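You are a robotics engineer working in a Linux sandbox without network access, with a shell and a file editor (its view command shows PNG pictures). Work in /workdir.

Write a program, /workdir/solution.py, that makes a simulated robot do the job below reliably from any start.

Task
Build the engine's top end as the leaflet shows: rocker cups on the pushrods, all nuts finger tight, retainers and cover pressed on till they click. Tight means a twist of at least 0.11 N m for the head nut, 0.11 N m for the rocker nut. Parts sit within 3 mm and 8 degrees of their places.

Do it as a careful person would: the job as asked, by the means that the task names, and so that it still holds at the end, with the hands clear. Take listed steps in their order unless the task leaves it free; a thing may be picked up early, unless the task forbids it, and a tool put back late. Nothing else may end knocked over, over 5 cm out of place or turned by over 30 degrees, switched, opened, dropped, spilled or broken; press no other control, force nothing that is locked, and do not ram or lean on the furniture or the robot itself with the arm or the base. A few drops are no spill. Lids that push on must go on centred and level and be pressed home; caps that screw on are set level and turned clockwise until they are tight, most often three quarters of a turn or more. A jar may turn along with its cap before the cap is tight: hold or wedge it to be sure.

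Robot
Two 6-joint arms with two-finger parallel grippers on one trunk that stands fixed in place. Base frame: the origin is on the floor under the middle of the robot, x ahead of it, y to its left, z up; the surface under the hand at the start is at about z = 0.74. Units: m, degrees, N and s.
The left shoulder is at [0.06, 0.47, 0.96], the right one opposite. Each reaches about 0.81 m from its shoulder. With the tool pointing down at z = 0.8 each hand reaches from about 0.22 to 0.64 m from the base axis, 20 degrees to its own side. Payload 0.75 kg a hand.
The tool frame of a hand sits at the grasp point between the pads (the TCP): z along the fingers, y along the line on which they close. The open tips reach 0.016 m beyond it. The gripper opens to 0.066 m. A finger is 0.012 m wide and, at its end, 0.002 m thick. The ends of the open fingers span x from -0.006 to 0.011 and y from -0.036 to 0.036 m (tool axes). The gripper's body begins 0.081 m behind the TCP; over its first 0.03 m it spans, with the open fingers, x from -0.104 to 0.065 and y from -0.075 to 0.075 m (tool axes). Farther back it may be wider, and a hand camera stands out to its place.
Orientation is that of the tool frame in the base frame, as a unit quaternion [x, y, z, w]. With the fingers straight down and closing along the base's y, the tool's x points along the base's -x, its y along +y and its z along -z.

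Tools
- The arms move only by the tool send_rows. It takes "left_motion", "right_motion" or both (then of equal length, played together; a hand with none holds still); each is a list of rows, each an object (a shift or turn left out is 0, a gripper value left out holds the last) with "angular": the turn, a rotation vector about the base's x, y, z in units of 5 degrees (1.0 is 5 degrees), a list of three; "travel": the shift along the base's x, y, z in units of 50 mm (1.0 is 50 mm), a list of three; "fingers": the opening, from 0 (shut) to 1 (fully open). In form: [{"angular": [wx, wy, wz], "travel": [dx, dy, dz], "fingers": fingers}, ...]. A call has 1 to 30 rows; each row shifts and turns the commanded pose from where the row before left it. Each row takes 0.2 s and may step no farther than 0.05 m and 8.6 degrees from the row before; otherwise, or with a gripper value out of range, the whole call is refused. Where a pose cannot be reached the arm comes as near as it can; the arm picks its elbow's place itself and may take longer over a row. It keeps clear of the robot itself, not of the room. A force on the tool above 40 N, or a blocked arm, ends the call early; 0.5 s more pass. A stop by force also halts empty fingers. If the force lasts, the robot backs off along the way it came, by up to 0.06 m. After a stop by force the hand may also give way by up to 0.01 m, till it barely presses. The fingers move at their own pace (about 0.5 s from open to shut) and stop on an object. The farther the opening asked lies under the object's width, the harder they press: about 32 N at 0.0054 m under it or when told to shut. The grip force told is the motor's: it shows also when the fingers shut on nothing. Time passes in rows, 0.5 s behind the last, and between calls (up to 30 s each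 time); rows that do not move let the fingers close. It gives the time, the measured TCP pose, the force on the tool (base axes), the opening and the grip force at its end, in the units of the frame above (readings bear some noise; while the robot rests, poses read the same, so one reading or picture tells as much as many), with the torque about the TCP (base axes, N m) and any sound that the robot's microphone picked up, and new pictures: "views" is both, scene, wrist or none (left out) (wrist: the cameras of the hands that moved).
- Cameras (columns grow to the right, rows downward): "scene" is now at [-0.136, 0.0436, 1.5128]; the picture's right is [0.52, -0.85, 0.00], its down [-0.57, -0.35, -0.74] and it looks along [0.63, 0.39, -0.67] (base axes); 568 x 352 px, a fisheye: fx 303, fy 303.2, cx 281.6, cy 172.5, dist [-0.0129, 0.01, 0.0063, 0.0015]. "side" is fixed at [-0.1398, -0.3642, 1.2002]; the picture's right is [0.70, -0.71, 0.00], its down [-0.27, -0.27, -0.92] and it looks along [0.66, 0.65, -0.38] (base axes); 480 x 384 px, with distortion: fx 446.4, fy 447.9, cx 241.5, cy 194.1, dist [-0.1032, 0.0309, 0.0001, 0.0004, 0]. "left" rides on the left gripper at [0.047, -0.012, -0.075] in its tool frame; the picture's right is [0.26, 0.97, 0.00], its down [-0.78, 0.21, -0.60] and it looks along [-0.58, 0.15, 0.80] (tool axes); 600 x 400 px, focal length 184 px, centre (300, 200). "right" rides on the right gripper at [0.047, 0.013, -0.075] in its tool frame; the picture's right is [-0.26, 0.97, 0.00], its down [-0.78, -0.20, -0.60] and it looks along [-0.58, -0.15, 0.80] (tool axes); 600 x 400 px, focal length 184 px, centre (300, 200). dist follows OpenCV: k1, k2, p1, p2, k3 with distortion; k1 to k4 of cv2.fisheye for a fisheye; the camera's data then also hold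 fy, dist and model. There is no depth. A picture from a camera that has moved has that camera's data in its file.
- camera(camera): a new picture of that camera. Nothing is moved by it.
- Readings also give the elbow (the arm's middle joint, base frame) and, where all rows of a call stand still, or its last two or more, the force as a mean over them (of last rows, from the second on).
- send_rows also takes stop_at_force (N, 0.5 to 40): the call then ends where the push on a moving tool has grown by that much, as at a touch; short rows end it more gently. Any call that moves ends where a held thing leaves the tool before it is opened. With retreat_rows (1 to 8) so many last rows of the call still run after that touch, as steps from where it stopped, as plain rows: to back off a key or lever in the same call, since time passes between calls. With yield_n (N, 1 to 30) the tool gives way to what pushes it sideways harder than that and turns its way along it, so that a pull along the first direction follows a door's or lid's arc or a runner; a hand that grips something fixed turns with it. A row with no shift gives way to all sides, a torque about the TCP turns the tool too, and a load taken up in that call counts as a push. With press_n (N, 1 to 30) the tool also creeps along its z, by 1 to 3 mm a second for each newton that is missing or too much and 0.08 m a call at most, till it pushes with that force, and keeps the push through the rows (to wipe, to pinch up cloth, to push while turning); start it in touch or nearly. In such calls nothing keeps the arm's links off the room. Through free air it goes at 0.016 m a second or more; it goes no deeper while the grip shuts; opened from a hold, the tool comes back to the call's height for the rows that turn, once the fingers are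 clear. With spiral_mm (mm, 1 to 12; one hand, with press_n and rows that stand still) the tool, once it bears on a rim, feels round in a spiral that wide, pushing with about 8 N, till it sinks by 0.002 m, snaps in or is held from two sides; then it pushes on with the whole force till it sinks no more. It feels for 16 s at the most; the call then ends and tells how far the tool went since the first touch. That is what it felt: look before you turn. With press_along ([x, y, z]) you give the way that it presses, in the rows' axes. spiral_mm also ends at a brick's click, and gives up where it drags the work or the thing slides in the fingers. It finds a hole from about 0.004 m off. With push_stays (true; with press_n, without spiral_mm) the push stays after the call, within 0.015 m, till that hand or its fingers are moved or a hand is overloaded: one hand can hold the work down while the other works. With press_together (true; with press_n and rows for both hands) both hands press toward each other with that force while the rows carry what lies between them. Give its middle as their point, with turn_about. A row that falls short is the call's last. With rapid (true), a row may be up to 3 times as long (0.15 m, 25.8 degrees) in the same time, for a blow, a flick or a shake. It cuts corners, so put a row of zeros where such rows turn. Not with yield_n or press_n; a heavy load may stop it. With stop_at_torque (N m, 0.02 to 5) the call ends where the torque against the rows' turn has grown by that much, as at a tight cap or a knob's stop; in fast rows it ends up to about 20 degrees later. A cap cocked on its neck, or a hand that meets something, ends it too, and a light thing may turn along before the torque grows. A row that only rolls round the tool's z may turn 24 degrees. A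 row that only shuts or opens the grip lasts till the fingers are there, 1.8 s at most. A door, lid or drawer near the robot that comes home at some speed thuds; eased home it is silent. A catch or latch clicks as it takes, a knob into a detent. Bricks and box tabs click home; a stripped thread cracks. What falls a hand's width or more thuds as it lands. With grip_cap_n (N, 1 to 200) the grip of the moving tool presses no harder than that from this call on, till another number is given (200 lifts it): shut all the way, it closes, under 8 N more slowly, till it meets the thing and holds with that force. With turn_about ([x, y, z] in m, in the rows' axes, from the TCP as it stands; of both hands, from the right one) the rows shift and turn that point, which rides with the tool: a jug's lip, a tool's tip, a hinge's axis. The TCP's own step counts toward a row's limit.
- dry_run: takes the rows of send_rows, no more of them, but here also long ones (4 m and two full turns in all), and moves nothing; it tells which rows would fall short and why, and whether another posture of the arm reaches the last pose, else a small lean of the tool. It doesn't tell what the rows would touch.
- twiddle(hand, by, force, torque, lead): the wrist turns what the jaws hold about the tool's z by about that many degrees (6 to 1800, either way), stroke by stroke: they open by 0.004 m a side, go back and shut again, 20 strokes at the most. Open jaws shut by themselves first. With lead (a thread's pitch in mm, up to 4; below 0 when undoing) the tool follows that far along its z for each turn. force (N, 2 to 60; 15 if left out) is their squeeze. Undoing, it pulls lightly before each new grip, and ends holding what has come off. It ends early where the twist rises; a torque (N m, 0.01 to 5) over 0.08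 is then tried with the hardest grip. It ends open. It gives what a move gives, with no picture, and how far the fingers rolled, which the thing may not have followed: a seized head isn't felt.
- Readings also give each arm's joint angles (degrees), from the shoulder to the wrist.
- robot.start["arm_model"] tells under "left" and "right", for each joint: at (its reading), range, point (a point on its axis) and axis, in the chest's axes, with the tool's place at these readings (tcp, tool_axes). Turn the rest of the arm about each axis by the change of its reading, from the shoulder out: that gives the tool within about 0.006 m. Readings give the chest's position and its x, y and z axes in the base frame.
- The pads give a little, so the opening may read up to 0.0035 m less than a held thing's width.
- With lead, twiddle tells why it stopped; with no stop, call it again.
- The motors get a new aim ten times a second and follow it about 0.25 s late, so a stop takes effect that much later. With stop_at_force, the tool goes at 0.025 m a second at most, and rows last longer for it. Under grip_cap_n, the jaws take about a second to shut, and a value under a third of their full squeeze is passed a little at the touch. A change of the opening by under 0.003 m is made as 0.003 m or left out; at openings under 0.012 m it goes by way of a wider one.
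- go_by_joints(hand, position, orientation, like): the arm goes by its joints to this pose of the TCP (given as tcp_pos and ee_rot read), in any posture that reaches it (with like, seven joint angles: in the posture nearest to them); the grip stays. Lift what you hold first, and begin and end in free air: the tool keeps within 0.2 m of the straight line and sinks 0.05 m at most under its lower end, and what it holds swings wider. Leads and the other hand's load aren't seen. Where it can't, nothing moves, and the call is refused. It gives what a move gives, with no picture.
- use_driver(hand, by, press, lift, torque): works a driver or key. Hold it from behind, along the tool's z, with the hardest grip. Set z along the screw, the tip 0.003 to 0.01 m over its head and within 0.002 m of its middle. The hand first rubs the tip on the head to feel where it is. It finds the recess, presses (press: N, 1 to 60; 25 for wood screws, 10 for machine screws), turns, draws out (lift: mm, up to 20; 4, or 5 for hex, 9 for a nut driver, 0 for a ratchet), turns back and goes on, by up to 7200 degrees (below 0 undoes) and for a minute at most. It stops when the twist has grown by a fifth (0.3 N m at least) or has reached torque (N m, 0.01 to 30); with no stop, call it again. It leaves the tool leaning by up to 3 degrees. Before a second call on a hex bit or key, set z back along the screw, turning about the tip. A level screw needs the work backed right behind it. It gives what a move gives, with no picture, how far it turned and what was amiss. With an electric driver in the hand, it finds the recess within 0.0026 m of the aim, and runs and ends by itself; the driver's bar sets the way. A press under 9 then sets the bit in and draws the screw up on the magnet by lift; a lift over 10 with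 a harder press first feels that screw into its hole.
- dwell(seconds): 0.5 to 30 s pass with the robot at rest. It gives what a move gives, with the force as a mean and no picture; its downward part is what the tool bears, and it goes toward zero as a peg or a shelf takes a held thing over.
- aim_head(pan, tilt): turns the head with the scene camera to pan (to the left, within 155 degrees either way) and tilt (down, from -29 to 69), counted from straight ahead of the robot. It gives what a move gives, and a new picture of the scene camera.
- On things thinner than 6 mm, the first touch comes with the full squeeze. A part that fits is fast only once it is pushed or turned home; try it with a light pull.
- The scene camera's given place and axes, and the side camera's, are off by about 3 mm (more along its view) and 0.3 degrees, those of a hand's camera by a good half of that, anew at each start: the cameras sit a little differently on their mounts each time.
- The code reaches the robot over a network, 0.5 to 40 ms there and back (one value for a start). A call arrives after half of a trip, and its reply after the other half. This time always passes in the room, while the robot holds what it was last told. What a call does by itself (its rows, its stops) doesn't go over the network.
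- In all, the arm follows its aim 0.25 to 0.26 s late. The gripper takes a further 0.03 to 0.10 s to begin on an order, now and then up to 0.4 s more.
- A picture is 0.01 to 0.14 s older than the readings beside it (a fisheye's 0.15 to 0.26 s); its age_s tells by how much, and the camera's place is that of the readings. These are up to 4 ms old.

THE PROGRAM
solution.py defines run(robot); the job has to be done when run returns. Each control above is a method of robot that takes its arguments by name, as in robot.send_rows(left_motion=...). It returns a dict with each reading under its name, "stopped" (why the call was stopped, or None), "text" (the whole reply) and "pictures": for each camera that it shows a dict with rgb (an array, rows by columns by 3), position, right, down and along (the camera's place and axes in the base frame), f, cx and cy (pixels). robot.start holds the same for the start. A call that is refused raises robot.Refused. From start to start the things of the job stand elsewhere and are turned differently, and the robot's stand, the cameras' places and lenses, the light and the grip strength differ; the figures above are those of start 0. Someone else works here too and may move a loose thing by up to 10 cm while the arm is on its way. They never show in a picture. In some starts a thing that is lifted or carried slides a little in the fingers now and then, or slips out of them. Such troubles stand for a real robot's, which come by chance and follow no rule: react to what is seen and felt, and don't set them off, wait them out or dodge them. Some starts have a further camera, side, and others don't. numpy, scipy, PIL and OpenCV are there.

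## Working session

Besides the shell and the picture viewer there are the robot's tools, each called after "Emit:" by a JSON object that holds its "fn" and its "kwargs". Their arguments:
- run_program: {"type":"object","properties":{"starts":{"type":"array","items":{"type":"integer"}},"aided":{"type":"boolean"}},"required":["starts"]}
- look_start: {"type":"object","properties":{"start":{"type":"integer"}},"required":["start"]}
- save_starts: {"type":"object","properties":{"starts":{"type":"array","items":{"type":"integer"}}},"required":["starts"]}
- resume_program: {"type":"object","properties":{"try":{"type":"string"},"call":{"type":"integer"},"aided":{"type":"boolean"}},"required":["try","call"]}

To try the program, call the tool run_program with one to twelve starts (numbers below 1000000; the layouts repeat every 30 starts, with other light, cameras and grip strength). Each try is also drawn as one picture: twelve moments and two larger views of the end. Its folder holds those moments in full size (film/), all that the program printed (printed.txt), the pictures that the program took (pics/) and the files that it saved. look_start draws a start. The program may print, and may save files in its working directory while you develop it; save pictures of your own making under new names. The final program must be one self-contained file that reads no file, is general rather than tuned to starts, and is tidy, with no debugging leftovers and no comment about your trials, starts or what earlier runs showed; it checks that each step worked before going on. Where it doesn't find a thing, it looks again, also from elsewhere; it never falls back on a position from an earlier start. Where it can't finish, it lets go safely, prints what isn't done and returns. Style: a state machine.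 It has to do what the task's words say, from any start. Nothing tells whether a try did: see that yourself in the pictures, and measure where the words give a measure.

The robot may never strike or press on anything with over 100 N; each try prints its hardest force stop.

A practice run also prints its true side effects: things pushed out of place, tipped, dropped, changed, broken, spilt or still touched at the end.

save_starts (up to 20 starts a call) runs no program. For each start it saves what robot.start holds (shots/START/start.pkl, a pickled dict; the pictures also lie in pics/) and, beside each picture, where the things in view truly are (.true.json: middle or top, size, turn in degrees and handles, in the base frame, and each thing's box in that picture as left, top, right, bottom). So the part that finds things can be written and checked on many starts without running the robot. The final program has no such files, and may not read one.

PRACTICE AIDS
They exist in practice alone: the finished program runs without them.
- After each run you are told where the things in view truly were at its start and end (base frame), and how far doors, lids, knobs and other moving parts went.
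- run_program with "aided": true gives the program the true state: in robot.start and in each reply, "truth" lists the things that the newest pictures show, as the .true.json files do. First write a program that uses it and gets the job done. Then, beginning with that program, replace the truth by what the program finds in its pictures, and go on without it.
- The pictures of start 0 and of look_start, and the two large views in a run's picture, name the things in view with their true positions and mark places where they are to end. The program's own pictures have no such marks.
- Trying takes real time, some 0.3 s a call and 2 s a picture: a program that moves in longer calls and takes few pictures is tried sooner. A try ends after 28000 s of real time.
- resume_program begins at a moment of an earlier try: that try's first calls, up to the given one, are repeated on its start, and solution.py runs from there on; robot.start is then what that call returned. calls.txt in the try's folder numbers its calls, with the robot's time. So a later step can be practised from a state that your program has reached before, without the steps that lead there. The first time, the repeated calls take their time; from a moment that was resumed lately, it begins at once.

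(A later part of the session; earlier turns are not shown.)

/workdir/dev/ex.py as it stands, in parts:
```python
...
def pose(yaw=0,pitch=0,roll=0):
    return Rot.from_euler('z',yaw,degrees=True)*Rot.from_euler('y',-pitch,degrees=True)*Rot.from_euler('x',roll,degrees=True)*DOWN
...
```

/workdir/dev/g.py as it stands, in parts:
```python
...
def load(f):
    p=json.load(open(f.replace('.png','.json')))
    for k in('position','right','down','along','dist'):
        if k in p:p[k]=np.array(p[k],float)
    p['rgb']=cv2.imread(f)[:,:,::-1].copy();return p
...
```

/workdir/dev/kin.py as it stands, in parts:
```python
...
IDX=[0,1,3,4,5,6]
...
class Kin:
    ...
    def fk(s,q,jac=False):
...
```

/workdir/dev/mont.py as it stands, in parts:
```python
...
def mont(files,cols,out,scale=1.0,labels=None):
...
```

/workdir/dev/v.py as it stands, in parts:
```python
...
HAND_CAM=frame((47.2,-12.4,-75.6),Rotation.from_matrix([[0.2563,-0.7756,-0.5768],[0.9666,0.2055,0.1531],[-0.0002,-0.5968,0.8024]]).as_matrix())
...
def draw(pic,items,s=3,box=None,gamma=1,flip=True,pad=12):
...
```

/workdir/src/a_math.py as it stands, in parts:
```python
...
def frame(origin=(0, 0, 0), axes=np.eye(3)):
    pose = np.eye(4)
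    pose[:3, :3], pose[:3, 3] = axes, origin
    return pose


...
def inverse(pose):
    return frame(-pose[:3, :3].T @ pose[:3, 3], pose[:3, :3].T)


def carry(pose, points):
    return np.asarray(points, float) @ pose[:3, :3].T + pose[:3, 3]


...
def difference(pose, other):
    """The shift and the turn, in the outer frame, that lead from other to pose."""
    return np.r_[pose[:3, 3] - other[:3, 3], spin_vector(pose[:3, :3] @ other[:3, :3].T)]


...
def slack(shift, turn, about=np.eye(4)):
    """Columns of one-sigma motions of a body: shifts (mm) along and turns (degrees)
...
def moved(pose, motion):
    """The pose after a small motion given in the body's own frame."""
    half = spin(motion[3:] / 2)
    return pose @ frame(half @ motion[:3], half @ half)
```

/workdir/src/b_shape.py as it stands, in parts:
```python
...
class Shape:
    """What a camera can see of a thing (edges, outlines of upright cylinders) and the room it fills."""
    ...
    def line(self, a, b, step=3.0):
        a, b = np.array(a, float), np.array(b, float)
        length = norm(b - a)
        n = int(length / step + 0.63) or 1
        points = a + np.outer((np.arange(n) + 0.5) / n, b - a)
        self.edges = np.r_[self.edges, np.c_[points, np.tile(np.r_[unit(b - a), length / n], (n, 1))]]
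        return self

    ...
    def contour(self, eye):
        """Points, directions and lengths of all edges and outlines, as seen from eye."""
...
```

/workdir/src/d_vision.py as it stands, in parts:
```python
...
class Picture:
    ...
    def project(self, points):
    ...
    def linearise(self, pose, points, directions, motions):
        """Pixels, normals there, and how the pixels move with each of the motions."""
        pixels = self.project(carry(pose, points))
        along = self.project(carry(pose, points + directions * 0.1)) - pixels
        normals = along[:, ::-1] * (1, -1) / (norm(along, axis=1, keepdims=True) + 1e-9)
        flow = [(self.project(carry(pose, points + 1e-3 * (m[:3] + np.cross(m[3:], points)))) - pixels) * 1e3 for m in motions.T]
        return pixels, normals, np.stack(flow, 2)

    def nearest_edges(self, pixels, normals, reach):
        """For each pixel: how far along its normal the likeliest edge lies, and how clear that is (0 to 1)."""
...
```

View /workdir/tmp/m.png

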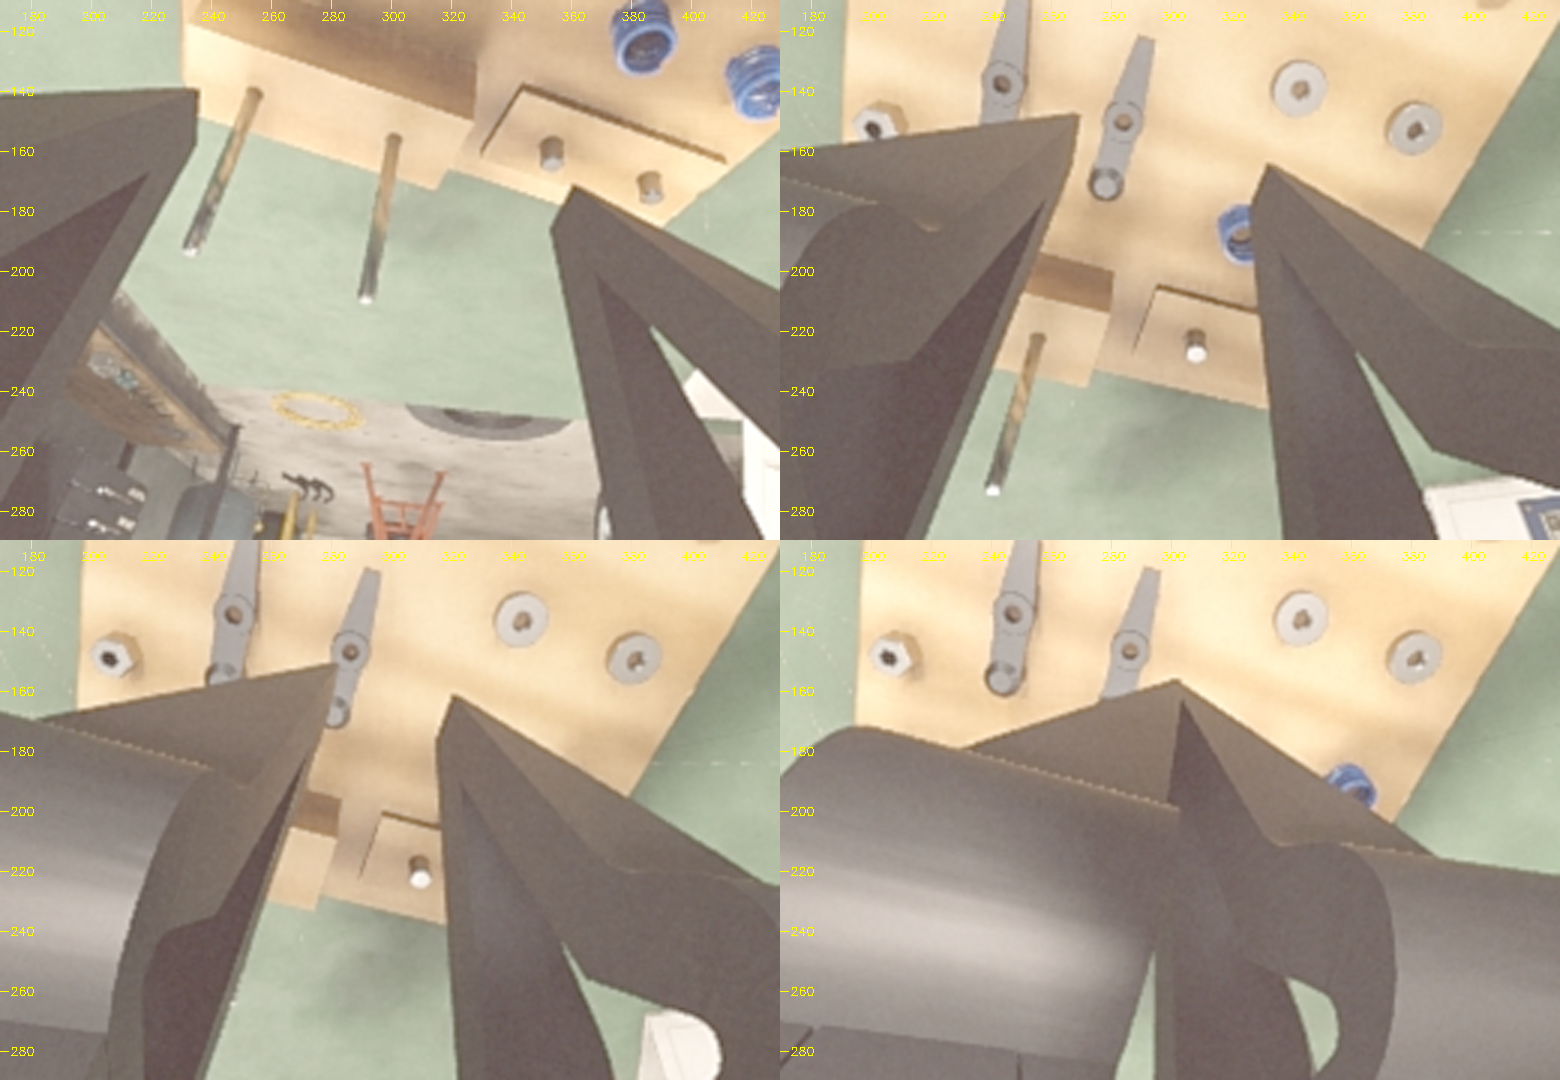

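```bash
cd /workdir/dev; cat > t5.py <<'E'
from par import *
def fing(p,gap):
    s=Shape()
    for a in(-1,1):
        y=gap/2+p['y0']
        s.line((p['x0'],a*y,p['tz']),(p['x1'],a*y,p['tz']),1.5)
        s.line((p['x0'],a*y,p['tz']),(p['bx'],a*(y+p['by']),-35),2.5)
        s.line((p['x1'],a*(y+p['y1']),p['tz']),(p['fx'],a*(y+p['fy']),-22),2.5)
    return s
p=dict(y0=0,x0=0,x1=10,tz=15,bx=-18,by=0,y1=1,fx=16,fy=9)
V=[];M=[]
for s in range(30):
    st=pickle.load(open(f'../shots/{s}/start.pkl','rb'));pic=Picture(st['pictures']['left'])
    tool=frame(np.array(st['left_tcp_pos'])*1000,Rotation.from_quat(st['left_ee_rot']).as_matrix())
    M.append(difference(inverse(tool)@pic.pose,HAND_CAM));V.append([(pic,st['left_finger_gap']*1000)])
M=np.array(M);print(M.mean(0),M.std(0))
fs=sorted(glob.glob('/workdir/runs/006_start0/pics/*left.png'))[-6:]
V[0]+=[(Picture(load(f)),g) for f,g in zip(fs[:4],(65.9,50,33.1,20.2))]
Mo=slack(1.0,.12,HAND_CAM);G=inverse(HAND_CAM)
keys=list(p);U=[v[0][0].fit(fing(p,66),G,slack(1.5,.12,HAND_CAM)).offset*[1.5,1.5,1.5,1,1,1] for v in V]
for it in range(12):
    H=np.eye(len(keys))/3**2;g=np.zeros(len(keys));keep=[]
    for k,v in enumerate(V):
        T=moved(G,Mo@U[k]);A=np.eye(6);b=-U[k].copy();B=np.zeros((len(keys),6));res=[]
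        for pic,gap in v:
            sh=fing(p,gap);P,D,Ln=sh.contour(np.zeros(3))
            uv,n,fl=pic.linearise(T,P,D,Mo);Jc=np.einsum('ni,nik->nk',n,fl)
            Jp=np.array([((pic.project(carry(T,fing({**p,q:p[q]+1e-4},gap).contour(np.zeros(3))[0]))-uv)*n).sum(1)*1e4 for q in keys]).T
            gp,cl=pic.nearest_edges(uv,n,4 if it<6 else 2);w=4*cl/(1+(gp/(2 if it<6 else 1))**2)**2;res.append(gp[cl>.5])
            A+=(Jc.T*w)@Jc;b+=Jc.T@(w*gp);B+=(Jp.T*w)@Jc;H+=(Jp.T*w)@Jp;g+=Jp.T@(w*gp)
        Ai=np.linalg.inv(A);H-=B@Ai@B.T;g-=B@Ai@b;keep.append((Ai,b,B,np.median(abs(np.concatenate(res)))))
    d=np.linalg.solve(H,g)
    for q,x in zip(keys,d):p[q]+=x
    for k,(Ai,b,B,_) in enumerate(keep):U[k]=U[k]+Ai@(b-B.T@d)
print({k:round(float(x),2) for k,x in p.items()},np.sqrt(np.diag(np.linalg.inv(H))))
U=np.array(U);print(U.std(0),U[:8].round(1),[round(k[3],2) for k in keep])
mont([draw(pic,[(fing(p,gap),moved(G,Mo@U[k]))],2.5,(120,110,460,300),.6,False) for k,(pic,gap) in[(0,V[0][1]),(0,V[0][4]),(4,V[4][0]),(23,V[23][0])]],2,'../tmp/m.png')
E
python3 t5.py
```

```text
[-0.0414 -0.0277  0.014   0.      0.      0.    ] [0.4519 0.4355 0.1442 0.001  0.0014 0.0011]
{'y0': -0.08, 'x0': -1.67, 'x1': 8.03, 'tz': 16.06, 'bx': -19.65, 'by': 4.87, 'y1': 2.28, 'fx': 15.91, 'fy': 18.27} [0.0528 0.2031 0.2118 0.2404 0.2346 0.0757 0.3353 0.2076 0.328 ]
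[0.8366 0.7776 2.9915 0.3842 0.4603 0.8871] [[-0.5 -0.3 -3.5  0.  -1.8  0.5]
 [-1.5 -0.9 -2.3  0.7 -0.1  0.1]
 [-0.7  0.2  1.4 -0.1 -0.1 -0.9]
 [ 0.4 -0.3  0.2 -0.3 -0.1 -0.6]
 [-1.  -0.  -1.9  0.  -0.3 -0.8]
 [-0.3  1.7 -0.8 -1.1 -0.3 -0.3]
 [ 0.   1.2 -0.5 -0.1 -0.4  0.6]
 [ 2.1 -1.7  5.2 -0.1  0.8  0.3]] [np.float64(0.09), np.float64(0.07), np.float64(0.08), np.float64(0.07), np.float64(0.06), np.float64(0.12), np.float64(0.14), np.float64(0.26), np.float64(0.11), np.float64(0.18), np.float64(0.11), np.float64(0.09), np.float64(0.19), np.float64(0.08), np.float64(0.09), np.float64(0.08), np.float64(0.07), np.float64(0.08), np.float64(0.07), np.float64(0.16), np.float64(0.08), np.float64(0.29), np.float64(0.07), np.float64(0.08), np.float64(0.06), np.float64(0.09), np.float64(0.09), np.float64(0.1), np.float64(0.12), np.float64(0.09)]
```

View /workdir/tmp/m.png

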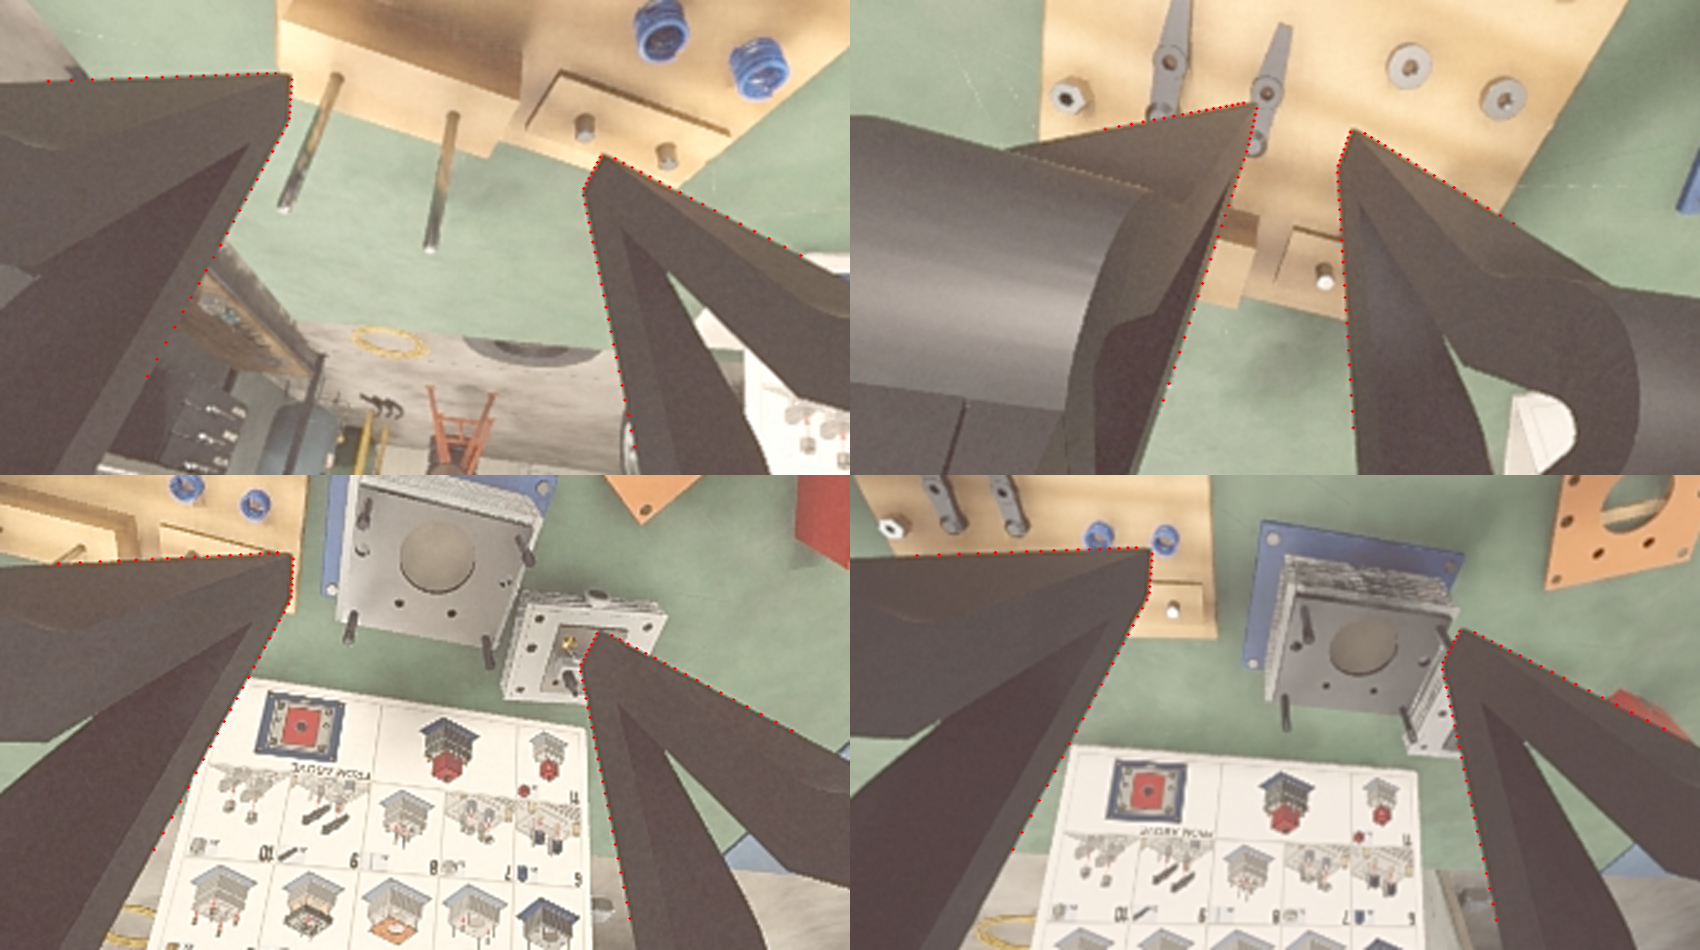

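```bash
cd /workdir/dev; sed -i 's/Mo=slack(1.0,.12,HAND_CAM)/Mo=slack((1,1,3),.12,HAND_CAM)/; s/slack(1.5,.12,HAND_CAM)).offset\*\[1.5,1.5,1.5,1,1,1\]/Mo).offset/; s/^p=dict.*/p=dict(y0=0,x0=-1.7,x1=8,tz=16,bx=-19.6,by=4.8,y1=2.2,fx=16,fy=18)/' t5.py; python3 t5.py; python3 - <<'E'
import pickle,numpy as np
L=pickle.load(open('/workdir/runs/006_start0/log.pkl','rb'))
from v import *
for r in L[-12:]:
    if r.get('pictures'):
        p=r['pictures']['left'];pic=Picture(p)
        tool=frame(np.array(r['left_tcp_pos'])*1000,Rotation.from_quat(r['left_ee_rot']).as_matrix())
        print(difference(inverse(tool)@pic.pose,HAND_CAM), p['position'],p['right'],p.get('age_s'))
print(L[1]['text']);print(L[-1]['text'])
E
```

```text
[-0.0414 -0.0277  0.014   0.      0.      0.    ] [0.4519 0.4355 0.1442 0.001  0.0014 0.0011]
{'y0': -0.06, 'x0': -1.48, 'x1': 8.23, 'tz': 15.55, 'bx': -19.19, 'by': 4.79, 'y1': 2.24, 'fx': 15.98, 'fy': 18.09} [0.0525 0.3303 0.3369 0.4369 0.4508 0.081  0.332  0.2788 0.3615]
[0.7508 0.7299 0.6717 0.3876 0.4019 0.773 ] [[-0.5 -0.5 -1.  -0.1 -1.8  0.4]
 [-1.6 -1.1 -0.6  0.7 -0.1  0.1]
 [-0.8  0.1  0.7 -0.  -0.1 -0.9]
 [ 0.3 -0.4  0.3 -0.2 -0.1 -0.6]
 [-1.1 -0.2 -0.4  0.1 -0.1 -0.7]
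 [-0.3  1.6 -0.1 -1.1 -0.2 -0.2]
 [-0.1  1.1 -0.  -0.2 -0.4  0.6]
 [ 0.3 -0.8 -0.3  0.2 -0.4  0.1]] [np.float64(0.09), np.float64(0.08), np.float64(0.07), np.float64(0.07), np.float64(0.08), np.float64(0.12), np.float64(0.12), np.float64(0.11), np.float64(0.09), np.float64(0.09), np.float64(0.12), np.float64(0.11), np.float64(0.08), np.float64(0.09), np.float64(0.11), np.float64(0.07), np.float64(0.08), np.float64(0.07), np.float64(0.07), np.float64(0.14), np.float64(0.06), np.float64(0.09), np.float64(0.06), np.float64(0.07), np.float64(0.07), np.float64(0.08), np.float64(0.09), np.float64(0.08), np.float64(0.11), np.float64(0.11)]
[-0.5217  0.8329  0.0248  0.0001  0.0004  0.0018] [ 0.3681 -0.0062  0.8951] [ 0.0581  0.9983 -0.0016] 0.032
[-0.2741  0.3871  0.0452  0.0003 -0.0008  0.002 ] [0.4057 0.0942 0.8779] [0.0584 0.998  0.0232] 0.019
[-0.0548  0.5901  0.0235 -0.0001 -0.0012  0.0023] [0.4672 0.1137 0.9061] [ 0.0583  0.9983 -0.0033] 0.05
[ 0.6163  0.2427  0.01   -0.0008  0.0004  0.0009] [0.4066 0.1051 0.8989] [ 0.9964 -0.042  -0.074 ] 0.043
[-0.4013  0.437   0.3797  0.0006  0.0001  0.001 ] [0.3706 0.0031 0.9467] [ 0.0727  0.9914 -0.1082] 0.026
[-0.4387  0.206   0.0105 -0.0009  0.0006 -0.0004] [0.3848 0.0305 0.9758] [0.0559 0.9979 0.0351] 0.048
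[-0.2294  0.4664  0.0468  0.0008 -0.0015  0.0003] [0.3848 0.0309 0.9686] [0.0551 0.9975 0.0441] 0.036
[-0.0409  0.6661 -0.1844  0.0002 -0.0007  0.0006] [0.3849 0.0309 0.9767] [0.0569 0.9978 0.0341] 0.024
[-0.2257  0.2434  0.0817 -0.0008 -0.0008 -0.0004] [0.385  0.0312 0.9668] [0.0568 0.9974 0.0464] 0.046
[-0.3247  0.7588 -0.2134  0.0008 -0.0009  0.0011] [0.3855 0.0311 0.9765] [0.0573 0.9978 0.0334] 0.044
t: 3.9
left_tcp_pos: [0.4387, 0.3332, 0.9506]
left_ee_rot: [-0.001, 1.0, 0.001, -0.001]
left_ft_force: [1.8, -1.0, 1.1]
left_ft_torque: [0.0, 0.07, -0.01]
left_finger_gap: 0.0659
left_grasp_force: 0.0
left_joint angles: [19.9, 11.4, 0.0, 96.5, 0.0, 72.4, 20.0]
left_elbow: [0.171, 0.4302, 1.242]
right_tcp_pos: [0.3484, -0.2976, 1.0016]
right_ee_rot: [0.0, 1.0, -0.001, -0.009]
right_ft_force: [2.1, 2.3, 0.1]
right_ft_torque: [-0.05, 0.05, 0.0]
right_finger_gap: 0.0659
right_grasp_force: 0.0
right_joint angles: [30.6, -2.7, 0.0, 104.5, 0.4, 79.2, 30.5]
right_elbow: [0.099, -0.447, 1.262]
chest position: [0.0, -0.0001, 0.96]
chest axes: [[1.0, 0.0, 0.0], [0.0, 1.0, 0.0], [0.0, 0.0, 1.0]]
head pan, tilt: [31.6, 42.4]
t: 301.9
left_tcp_pos: [0.4261, 0.0308, 0.8963]
left_ee_rot: [0.156, 0.986, 0.012, -0.051]
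left_ft_force: [-1.8, 2.6, 0.7]
left_mean force: [-1.07, 1.08, -0.29]
left_ft_torque: [-0.09, -0.1, 0.01]
left_finger_gap: 0.0
left_grasp_force: 25.2
left_joint angles: [49.2, 64.1, 0.0, 14.8, 2.9, 106.4, 31.8]
left_elbow: [0.2528, 0.246, 1.0368]
right_tcp_pos: [0.3468, -0.2991, 1.0069]
right_ee_rot: [0.0, 1.0, 0.004, -0.001]
right_ft_force: [-1.5, -0.2, 0.3]
right_mean force: [-0.07, 0.27, -0.05]
right_ft_torque: [-0.01, 0.01, 0.01]
right_finger_gap: 0.0659
right_grasp_force: 0.0
right_joint angles: [30.5, -3.9, 0.0, 104.8, 0.5, 79.0, 30.4]
right_elbow: [0.093, -0.45, 1.2629]
left joints allow a turn about the tool's z of: [200.0, -140.0]
chest position: [0.0, -0.0001, 0.96]
chest axes: [[1.0, 0.0, 0.0], [0.0, 1.0, 0.0], [0.0, 0.0, 1.0]]
head pan, tilt: [31.6, 42.4]
```

```bash
cd /workdir/dev; cat > t6.py <<'E'
from v import *
from kin import *
st=pickle.load(open('/workdir/shots/0/start.pkl','rb'))
K=Kin(st['arm_model']['left'],np.array(st['chest position']))
A=[];B=[];C=[]
for run in('004','005','006'):
  L=pickle.load(open(f'/workdir/runs/{run}_start0/log.pkl','rb'))
  for r in L:
    if 'left' in r.get('pictures',{}):
        p=r['pictures']['left'];pic=Picture(p)
        tool=frame(np.array(r['left_tcp_pos'])*1000,Rotation.from_quat(r['left_ee_rot']).as_matrix())
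        pp,R=K.fk(np.radians(np.array(r['left_joint angles'])[IDX]));fk=frame(pp*1000,R)
        t2=pic.pose@inverse(HAND_CAM)
        A.append(difference(inverse(fk)@tool,np.eye(4)));B.append(difference(inverse(fk)@t2,np.eye(4)));C.append(difference(inverse(tool)@t2,np.eye(4)))
for X in(A,B,C):X=np.array(X)*[1,1,1,57.3,57.3,57.3];print(X.mean(0),X.std(0))
print(np.array(C)[:12]*[1,1,1,57.3,57.3,57.3])
L=pickle.load(open(f'/workdir/runs/006_start0/log.pkl','rb'))
for r in L[40:60]: print(r['left_tcp_pos'],r['left_ee_rot'],r['left_elbow'],r['left_joint angles'])
E
python3 t6.py
```

```text
Traceback (most recent call last):
  File "/workdir/dev/t6.py", line 7, in <module>
    L=pickle.load(open(f'/workdir/runs/{run}_start0/log.pkl','rb'))
                  ~~~~^^^^^^^^^^^^^^^^^^^^^^^^^^^^^^^^^^^^^^^^^^^^
FileNotFoundError: [Errno 2] No such file or directory: '/workdir/runs/004_start0/log.pkl'
```

```bash
cd /workdir/dev; ls ../runs/004_start0 ../runs/005_start0 ../runs/006_start0; sed -i "s/('004','005','006')/('006',)/" t6.py; python3 t6.py; head -5 ../runs/006_start0/calls.txt
```

```text
../runs/004_start0:
calls.txt
film
film.png
pics
printed.txt
solution.py

../runs/005_start0:
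calls.txt
film
film.png
log.pkl
pics
printed.txt
solution.py

../runs/006_start0:
calls.txt
film
film.png
log.pkl
pics
printed.txt
solution.py
[-0.0028  0.1205 -0.0206 -0.0066  0.0078 -0.0147] [0.2057 0.2493 0.2568 0.0524 0.0627 0.0682]
[-0.3273  0.4079  0.0392 -0.0011 -0.027   0.033 ] [0.4202 0.4398 0.2957 0.0409 0.0527 0.0443]
[-0.3246  0.2875  0.0599  0.0055 -0.0348  0.0477] [0.3546 0.3275 0.1528 0.0457 0.0456 0.0502]
[[-0.1864  0.7043 -0.1511 -0.0206 -0.0475 -0.0182]
 [-0.1125  0.6441  0.0221 -0.0178 -0.0345  0.1193]
 [ 0.4172  0.2976  0.1302 -0.0288  0.0668  0.0702]
 [-0.6091  0.0207 -0.0085  0.0649 -0.0343  0.0865]
 [-0.5114 -0.2803  0.3908  0.0471 -0.026   0.0476]
 [-0.5198  0.0659  0.1618 -0.0372 -0.1269 -0.0412]
 [-0.4643  0.3192 -0.0467  0.0142 -0.0845  0.0189]
 [-0.5249  0.4355 -0.1118  0.0459 -0.0081  0.1209]
 [ 0.1283  0.5974 -0.0531  0.0043  0.0178  0.0744]
 [ 0.5652  0.191   0.1473 -0.1025  0.0007  0.1084]
 [-1.0342 -0.1931  0.0857  0.0634 -0.0425  0.0222]
 [-0.4223 -0.7711  0.068   0.1142  0.0132  0.0423]]
[0.4381, 0.3356, 0.954] [0.002, 1.0, -0.001, 0.004] [0.1669, 0.432, 1.2441] [19.6, 10.6, 0.0, 96.9, -0.1, 72.0, 19.4]
[0.4377, 0.3364, 0.9343] [0.002, 1.0, 0.007, -0.019] [0.1801, 0.4269, 1.2378] [19.5, 13.4, 0.0, 96.9, 0.0, 72.0, 19.3]
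[0.4377, 0.3366, 0.9333] [0.001, 1.0, 0.008, -0.02] [0.1811, 0.4269, 1.238] [19.5, 13.6, 0.0, 96.9, 0.0, 72.0, 19.3]
[0.4377, 0.3367, 0.9332] [0.001, 1.0, 0.008, -0.02] [0.1811, 0.4269, 1.238] [19.5, 13.6, 0.0, 96.9, 0.0, 72.0, 19.3]
[0.4381, 0.3366, 0.933] [0.001, 1.0, 0.007, -0.019] [0.1811, 0.4269, 1.238] [19.5, 13.6, 0.0, 96.9, 0.0, 71.9, 19.3]
[0.4379, 0.3366, 0.9298] [0.001, 1.0, 0.009, -0.023] [0.1832, 0.4271, 1.237] [19.5, 14.0, 0.0, 96.9, 0.0, 71.9, 19.3]
[0.438, 0.3366, 0.9298] [0.001, 1.0, 0.009, -0.023] [0.1831, 0.426, 1.237] [19.5, 14.0, 0.0, 96.9, 0.0, 71.9, 19.3]
[0.4379, 0.3366, 0.9288] [0.001, 1.0, 0.009, -0.024] [0.1841, 0.4261, 1.2359] [19.5, 14.2, 0.0, 96.9, 0.0, 71.9, 19.3]
[0.438, 0.3366, 0.9287] [0.001, 1.0, 0.009, -0.024] [0.1841, 0.4261, 1.2359] [19.5, 14.2, 0.0, 96.9, 0.0, 71.9, 19.3]
[0.438, 0.3366, 0.9286] [0.001, 1.0, 0.009, -0.024] [0.1841, 0.4261, 1.2359] [19.5, 14.2, 0.0, 96.9, 0.0, 71.9, 19.3]
[0.4376, 0.3367, 0.9286] [0.001, 1.0, 0.01, -0.025] [0.1841, 0.4261, 1.2359] [19.5, 14.2, 0.0, 96.9, 0.0, 72.0, 19.3]
[0.4372, 0.3362, 0.9288] [0.001, 1.0, 0.009, -0.026] [0.1841, 0.4261, 1.2359] [19.5, 14.2, 0.0, 96.9, 0.1, 72.1, 19.3]
[0.4376, 0.3364, 0.9288] [0.001, 1.0, 0.009, -0.025] [0.1841, 0.4261, 1.2359] [19.5, 14.2, 0.0, 96.9, 0.0, 72.0, 19.3]
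[0.4376, 0.3362, 0.9288] [0.001, 1.0, 0.009, -0.025] [0.1841, 0.4261, 1.2359] [19.5, 14.2, 0.0, 96.9, 0.1, 72.0, 19.3]
[0.4376, 0.3361, 0.9289] [0.001, 1.0, 0.009, -0.025] [0.1841, 0.4261, 1.2359] [19.5, 14.2, 0.0, 96.9, 0.1, 72.0, 19.3]
[0.4379, 0.3367, 0.9291] [0.0, 1.0, 0.009, -0.024] [0.1841, 0.4261, 1.2359] [19.5, 14.2, 0.0, 96.8, -0.1, 72.0, 19.4]
[0.4381, 0.3366, 0.9293] [0.001, 1.0, 0.009, -0.024] [0.1841, 0.4261, 1.2359] [19.5, 14.2, 0.0, 96.8, -0.1, 72.0, 19.4]
[0.4382, 0.3365, 0.9294] [0.001, 1.0, 0.009, -0.024] [0.1841, 0.4261, 1.2359] [19.5, 14.2, 0.0, 96.8, 0.0, 72.0, 19.4]
[0.4375, 0.3365, 0.9319] [0.0, 1.0, 0.009, -0.023] [0.1819, 0.427, 1.237] [19.6, 13.8, 0.0, 96.8, -0.2, 72.2, 19.6]
[0.4374, 0.3352, 0.9338] [0.0, 1.0, 0.007, -0.021] [0.181, 0.427, 1.238] [19.6, 13.6, 0.0, 96.8, 0.1, 72.2, 19.5]
1 2.8 s send_rows
2 3.9 s go_by_joints
3 6.4 s dwell
4 7.7 s send_rows
5 9.0 s send_rows
```

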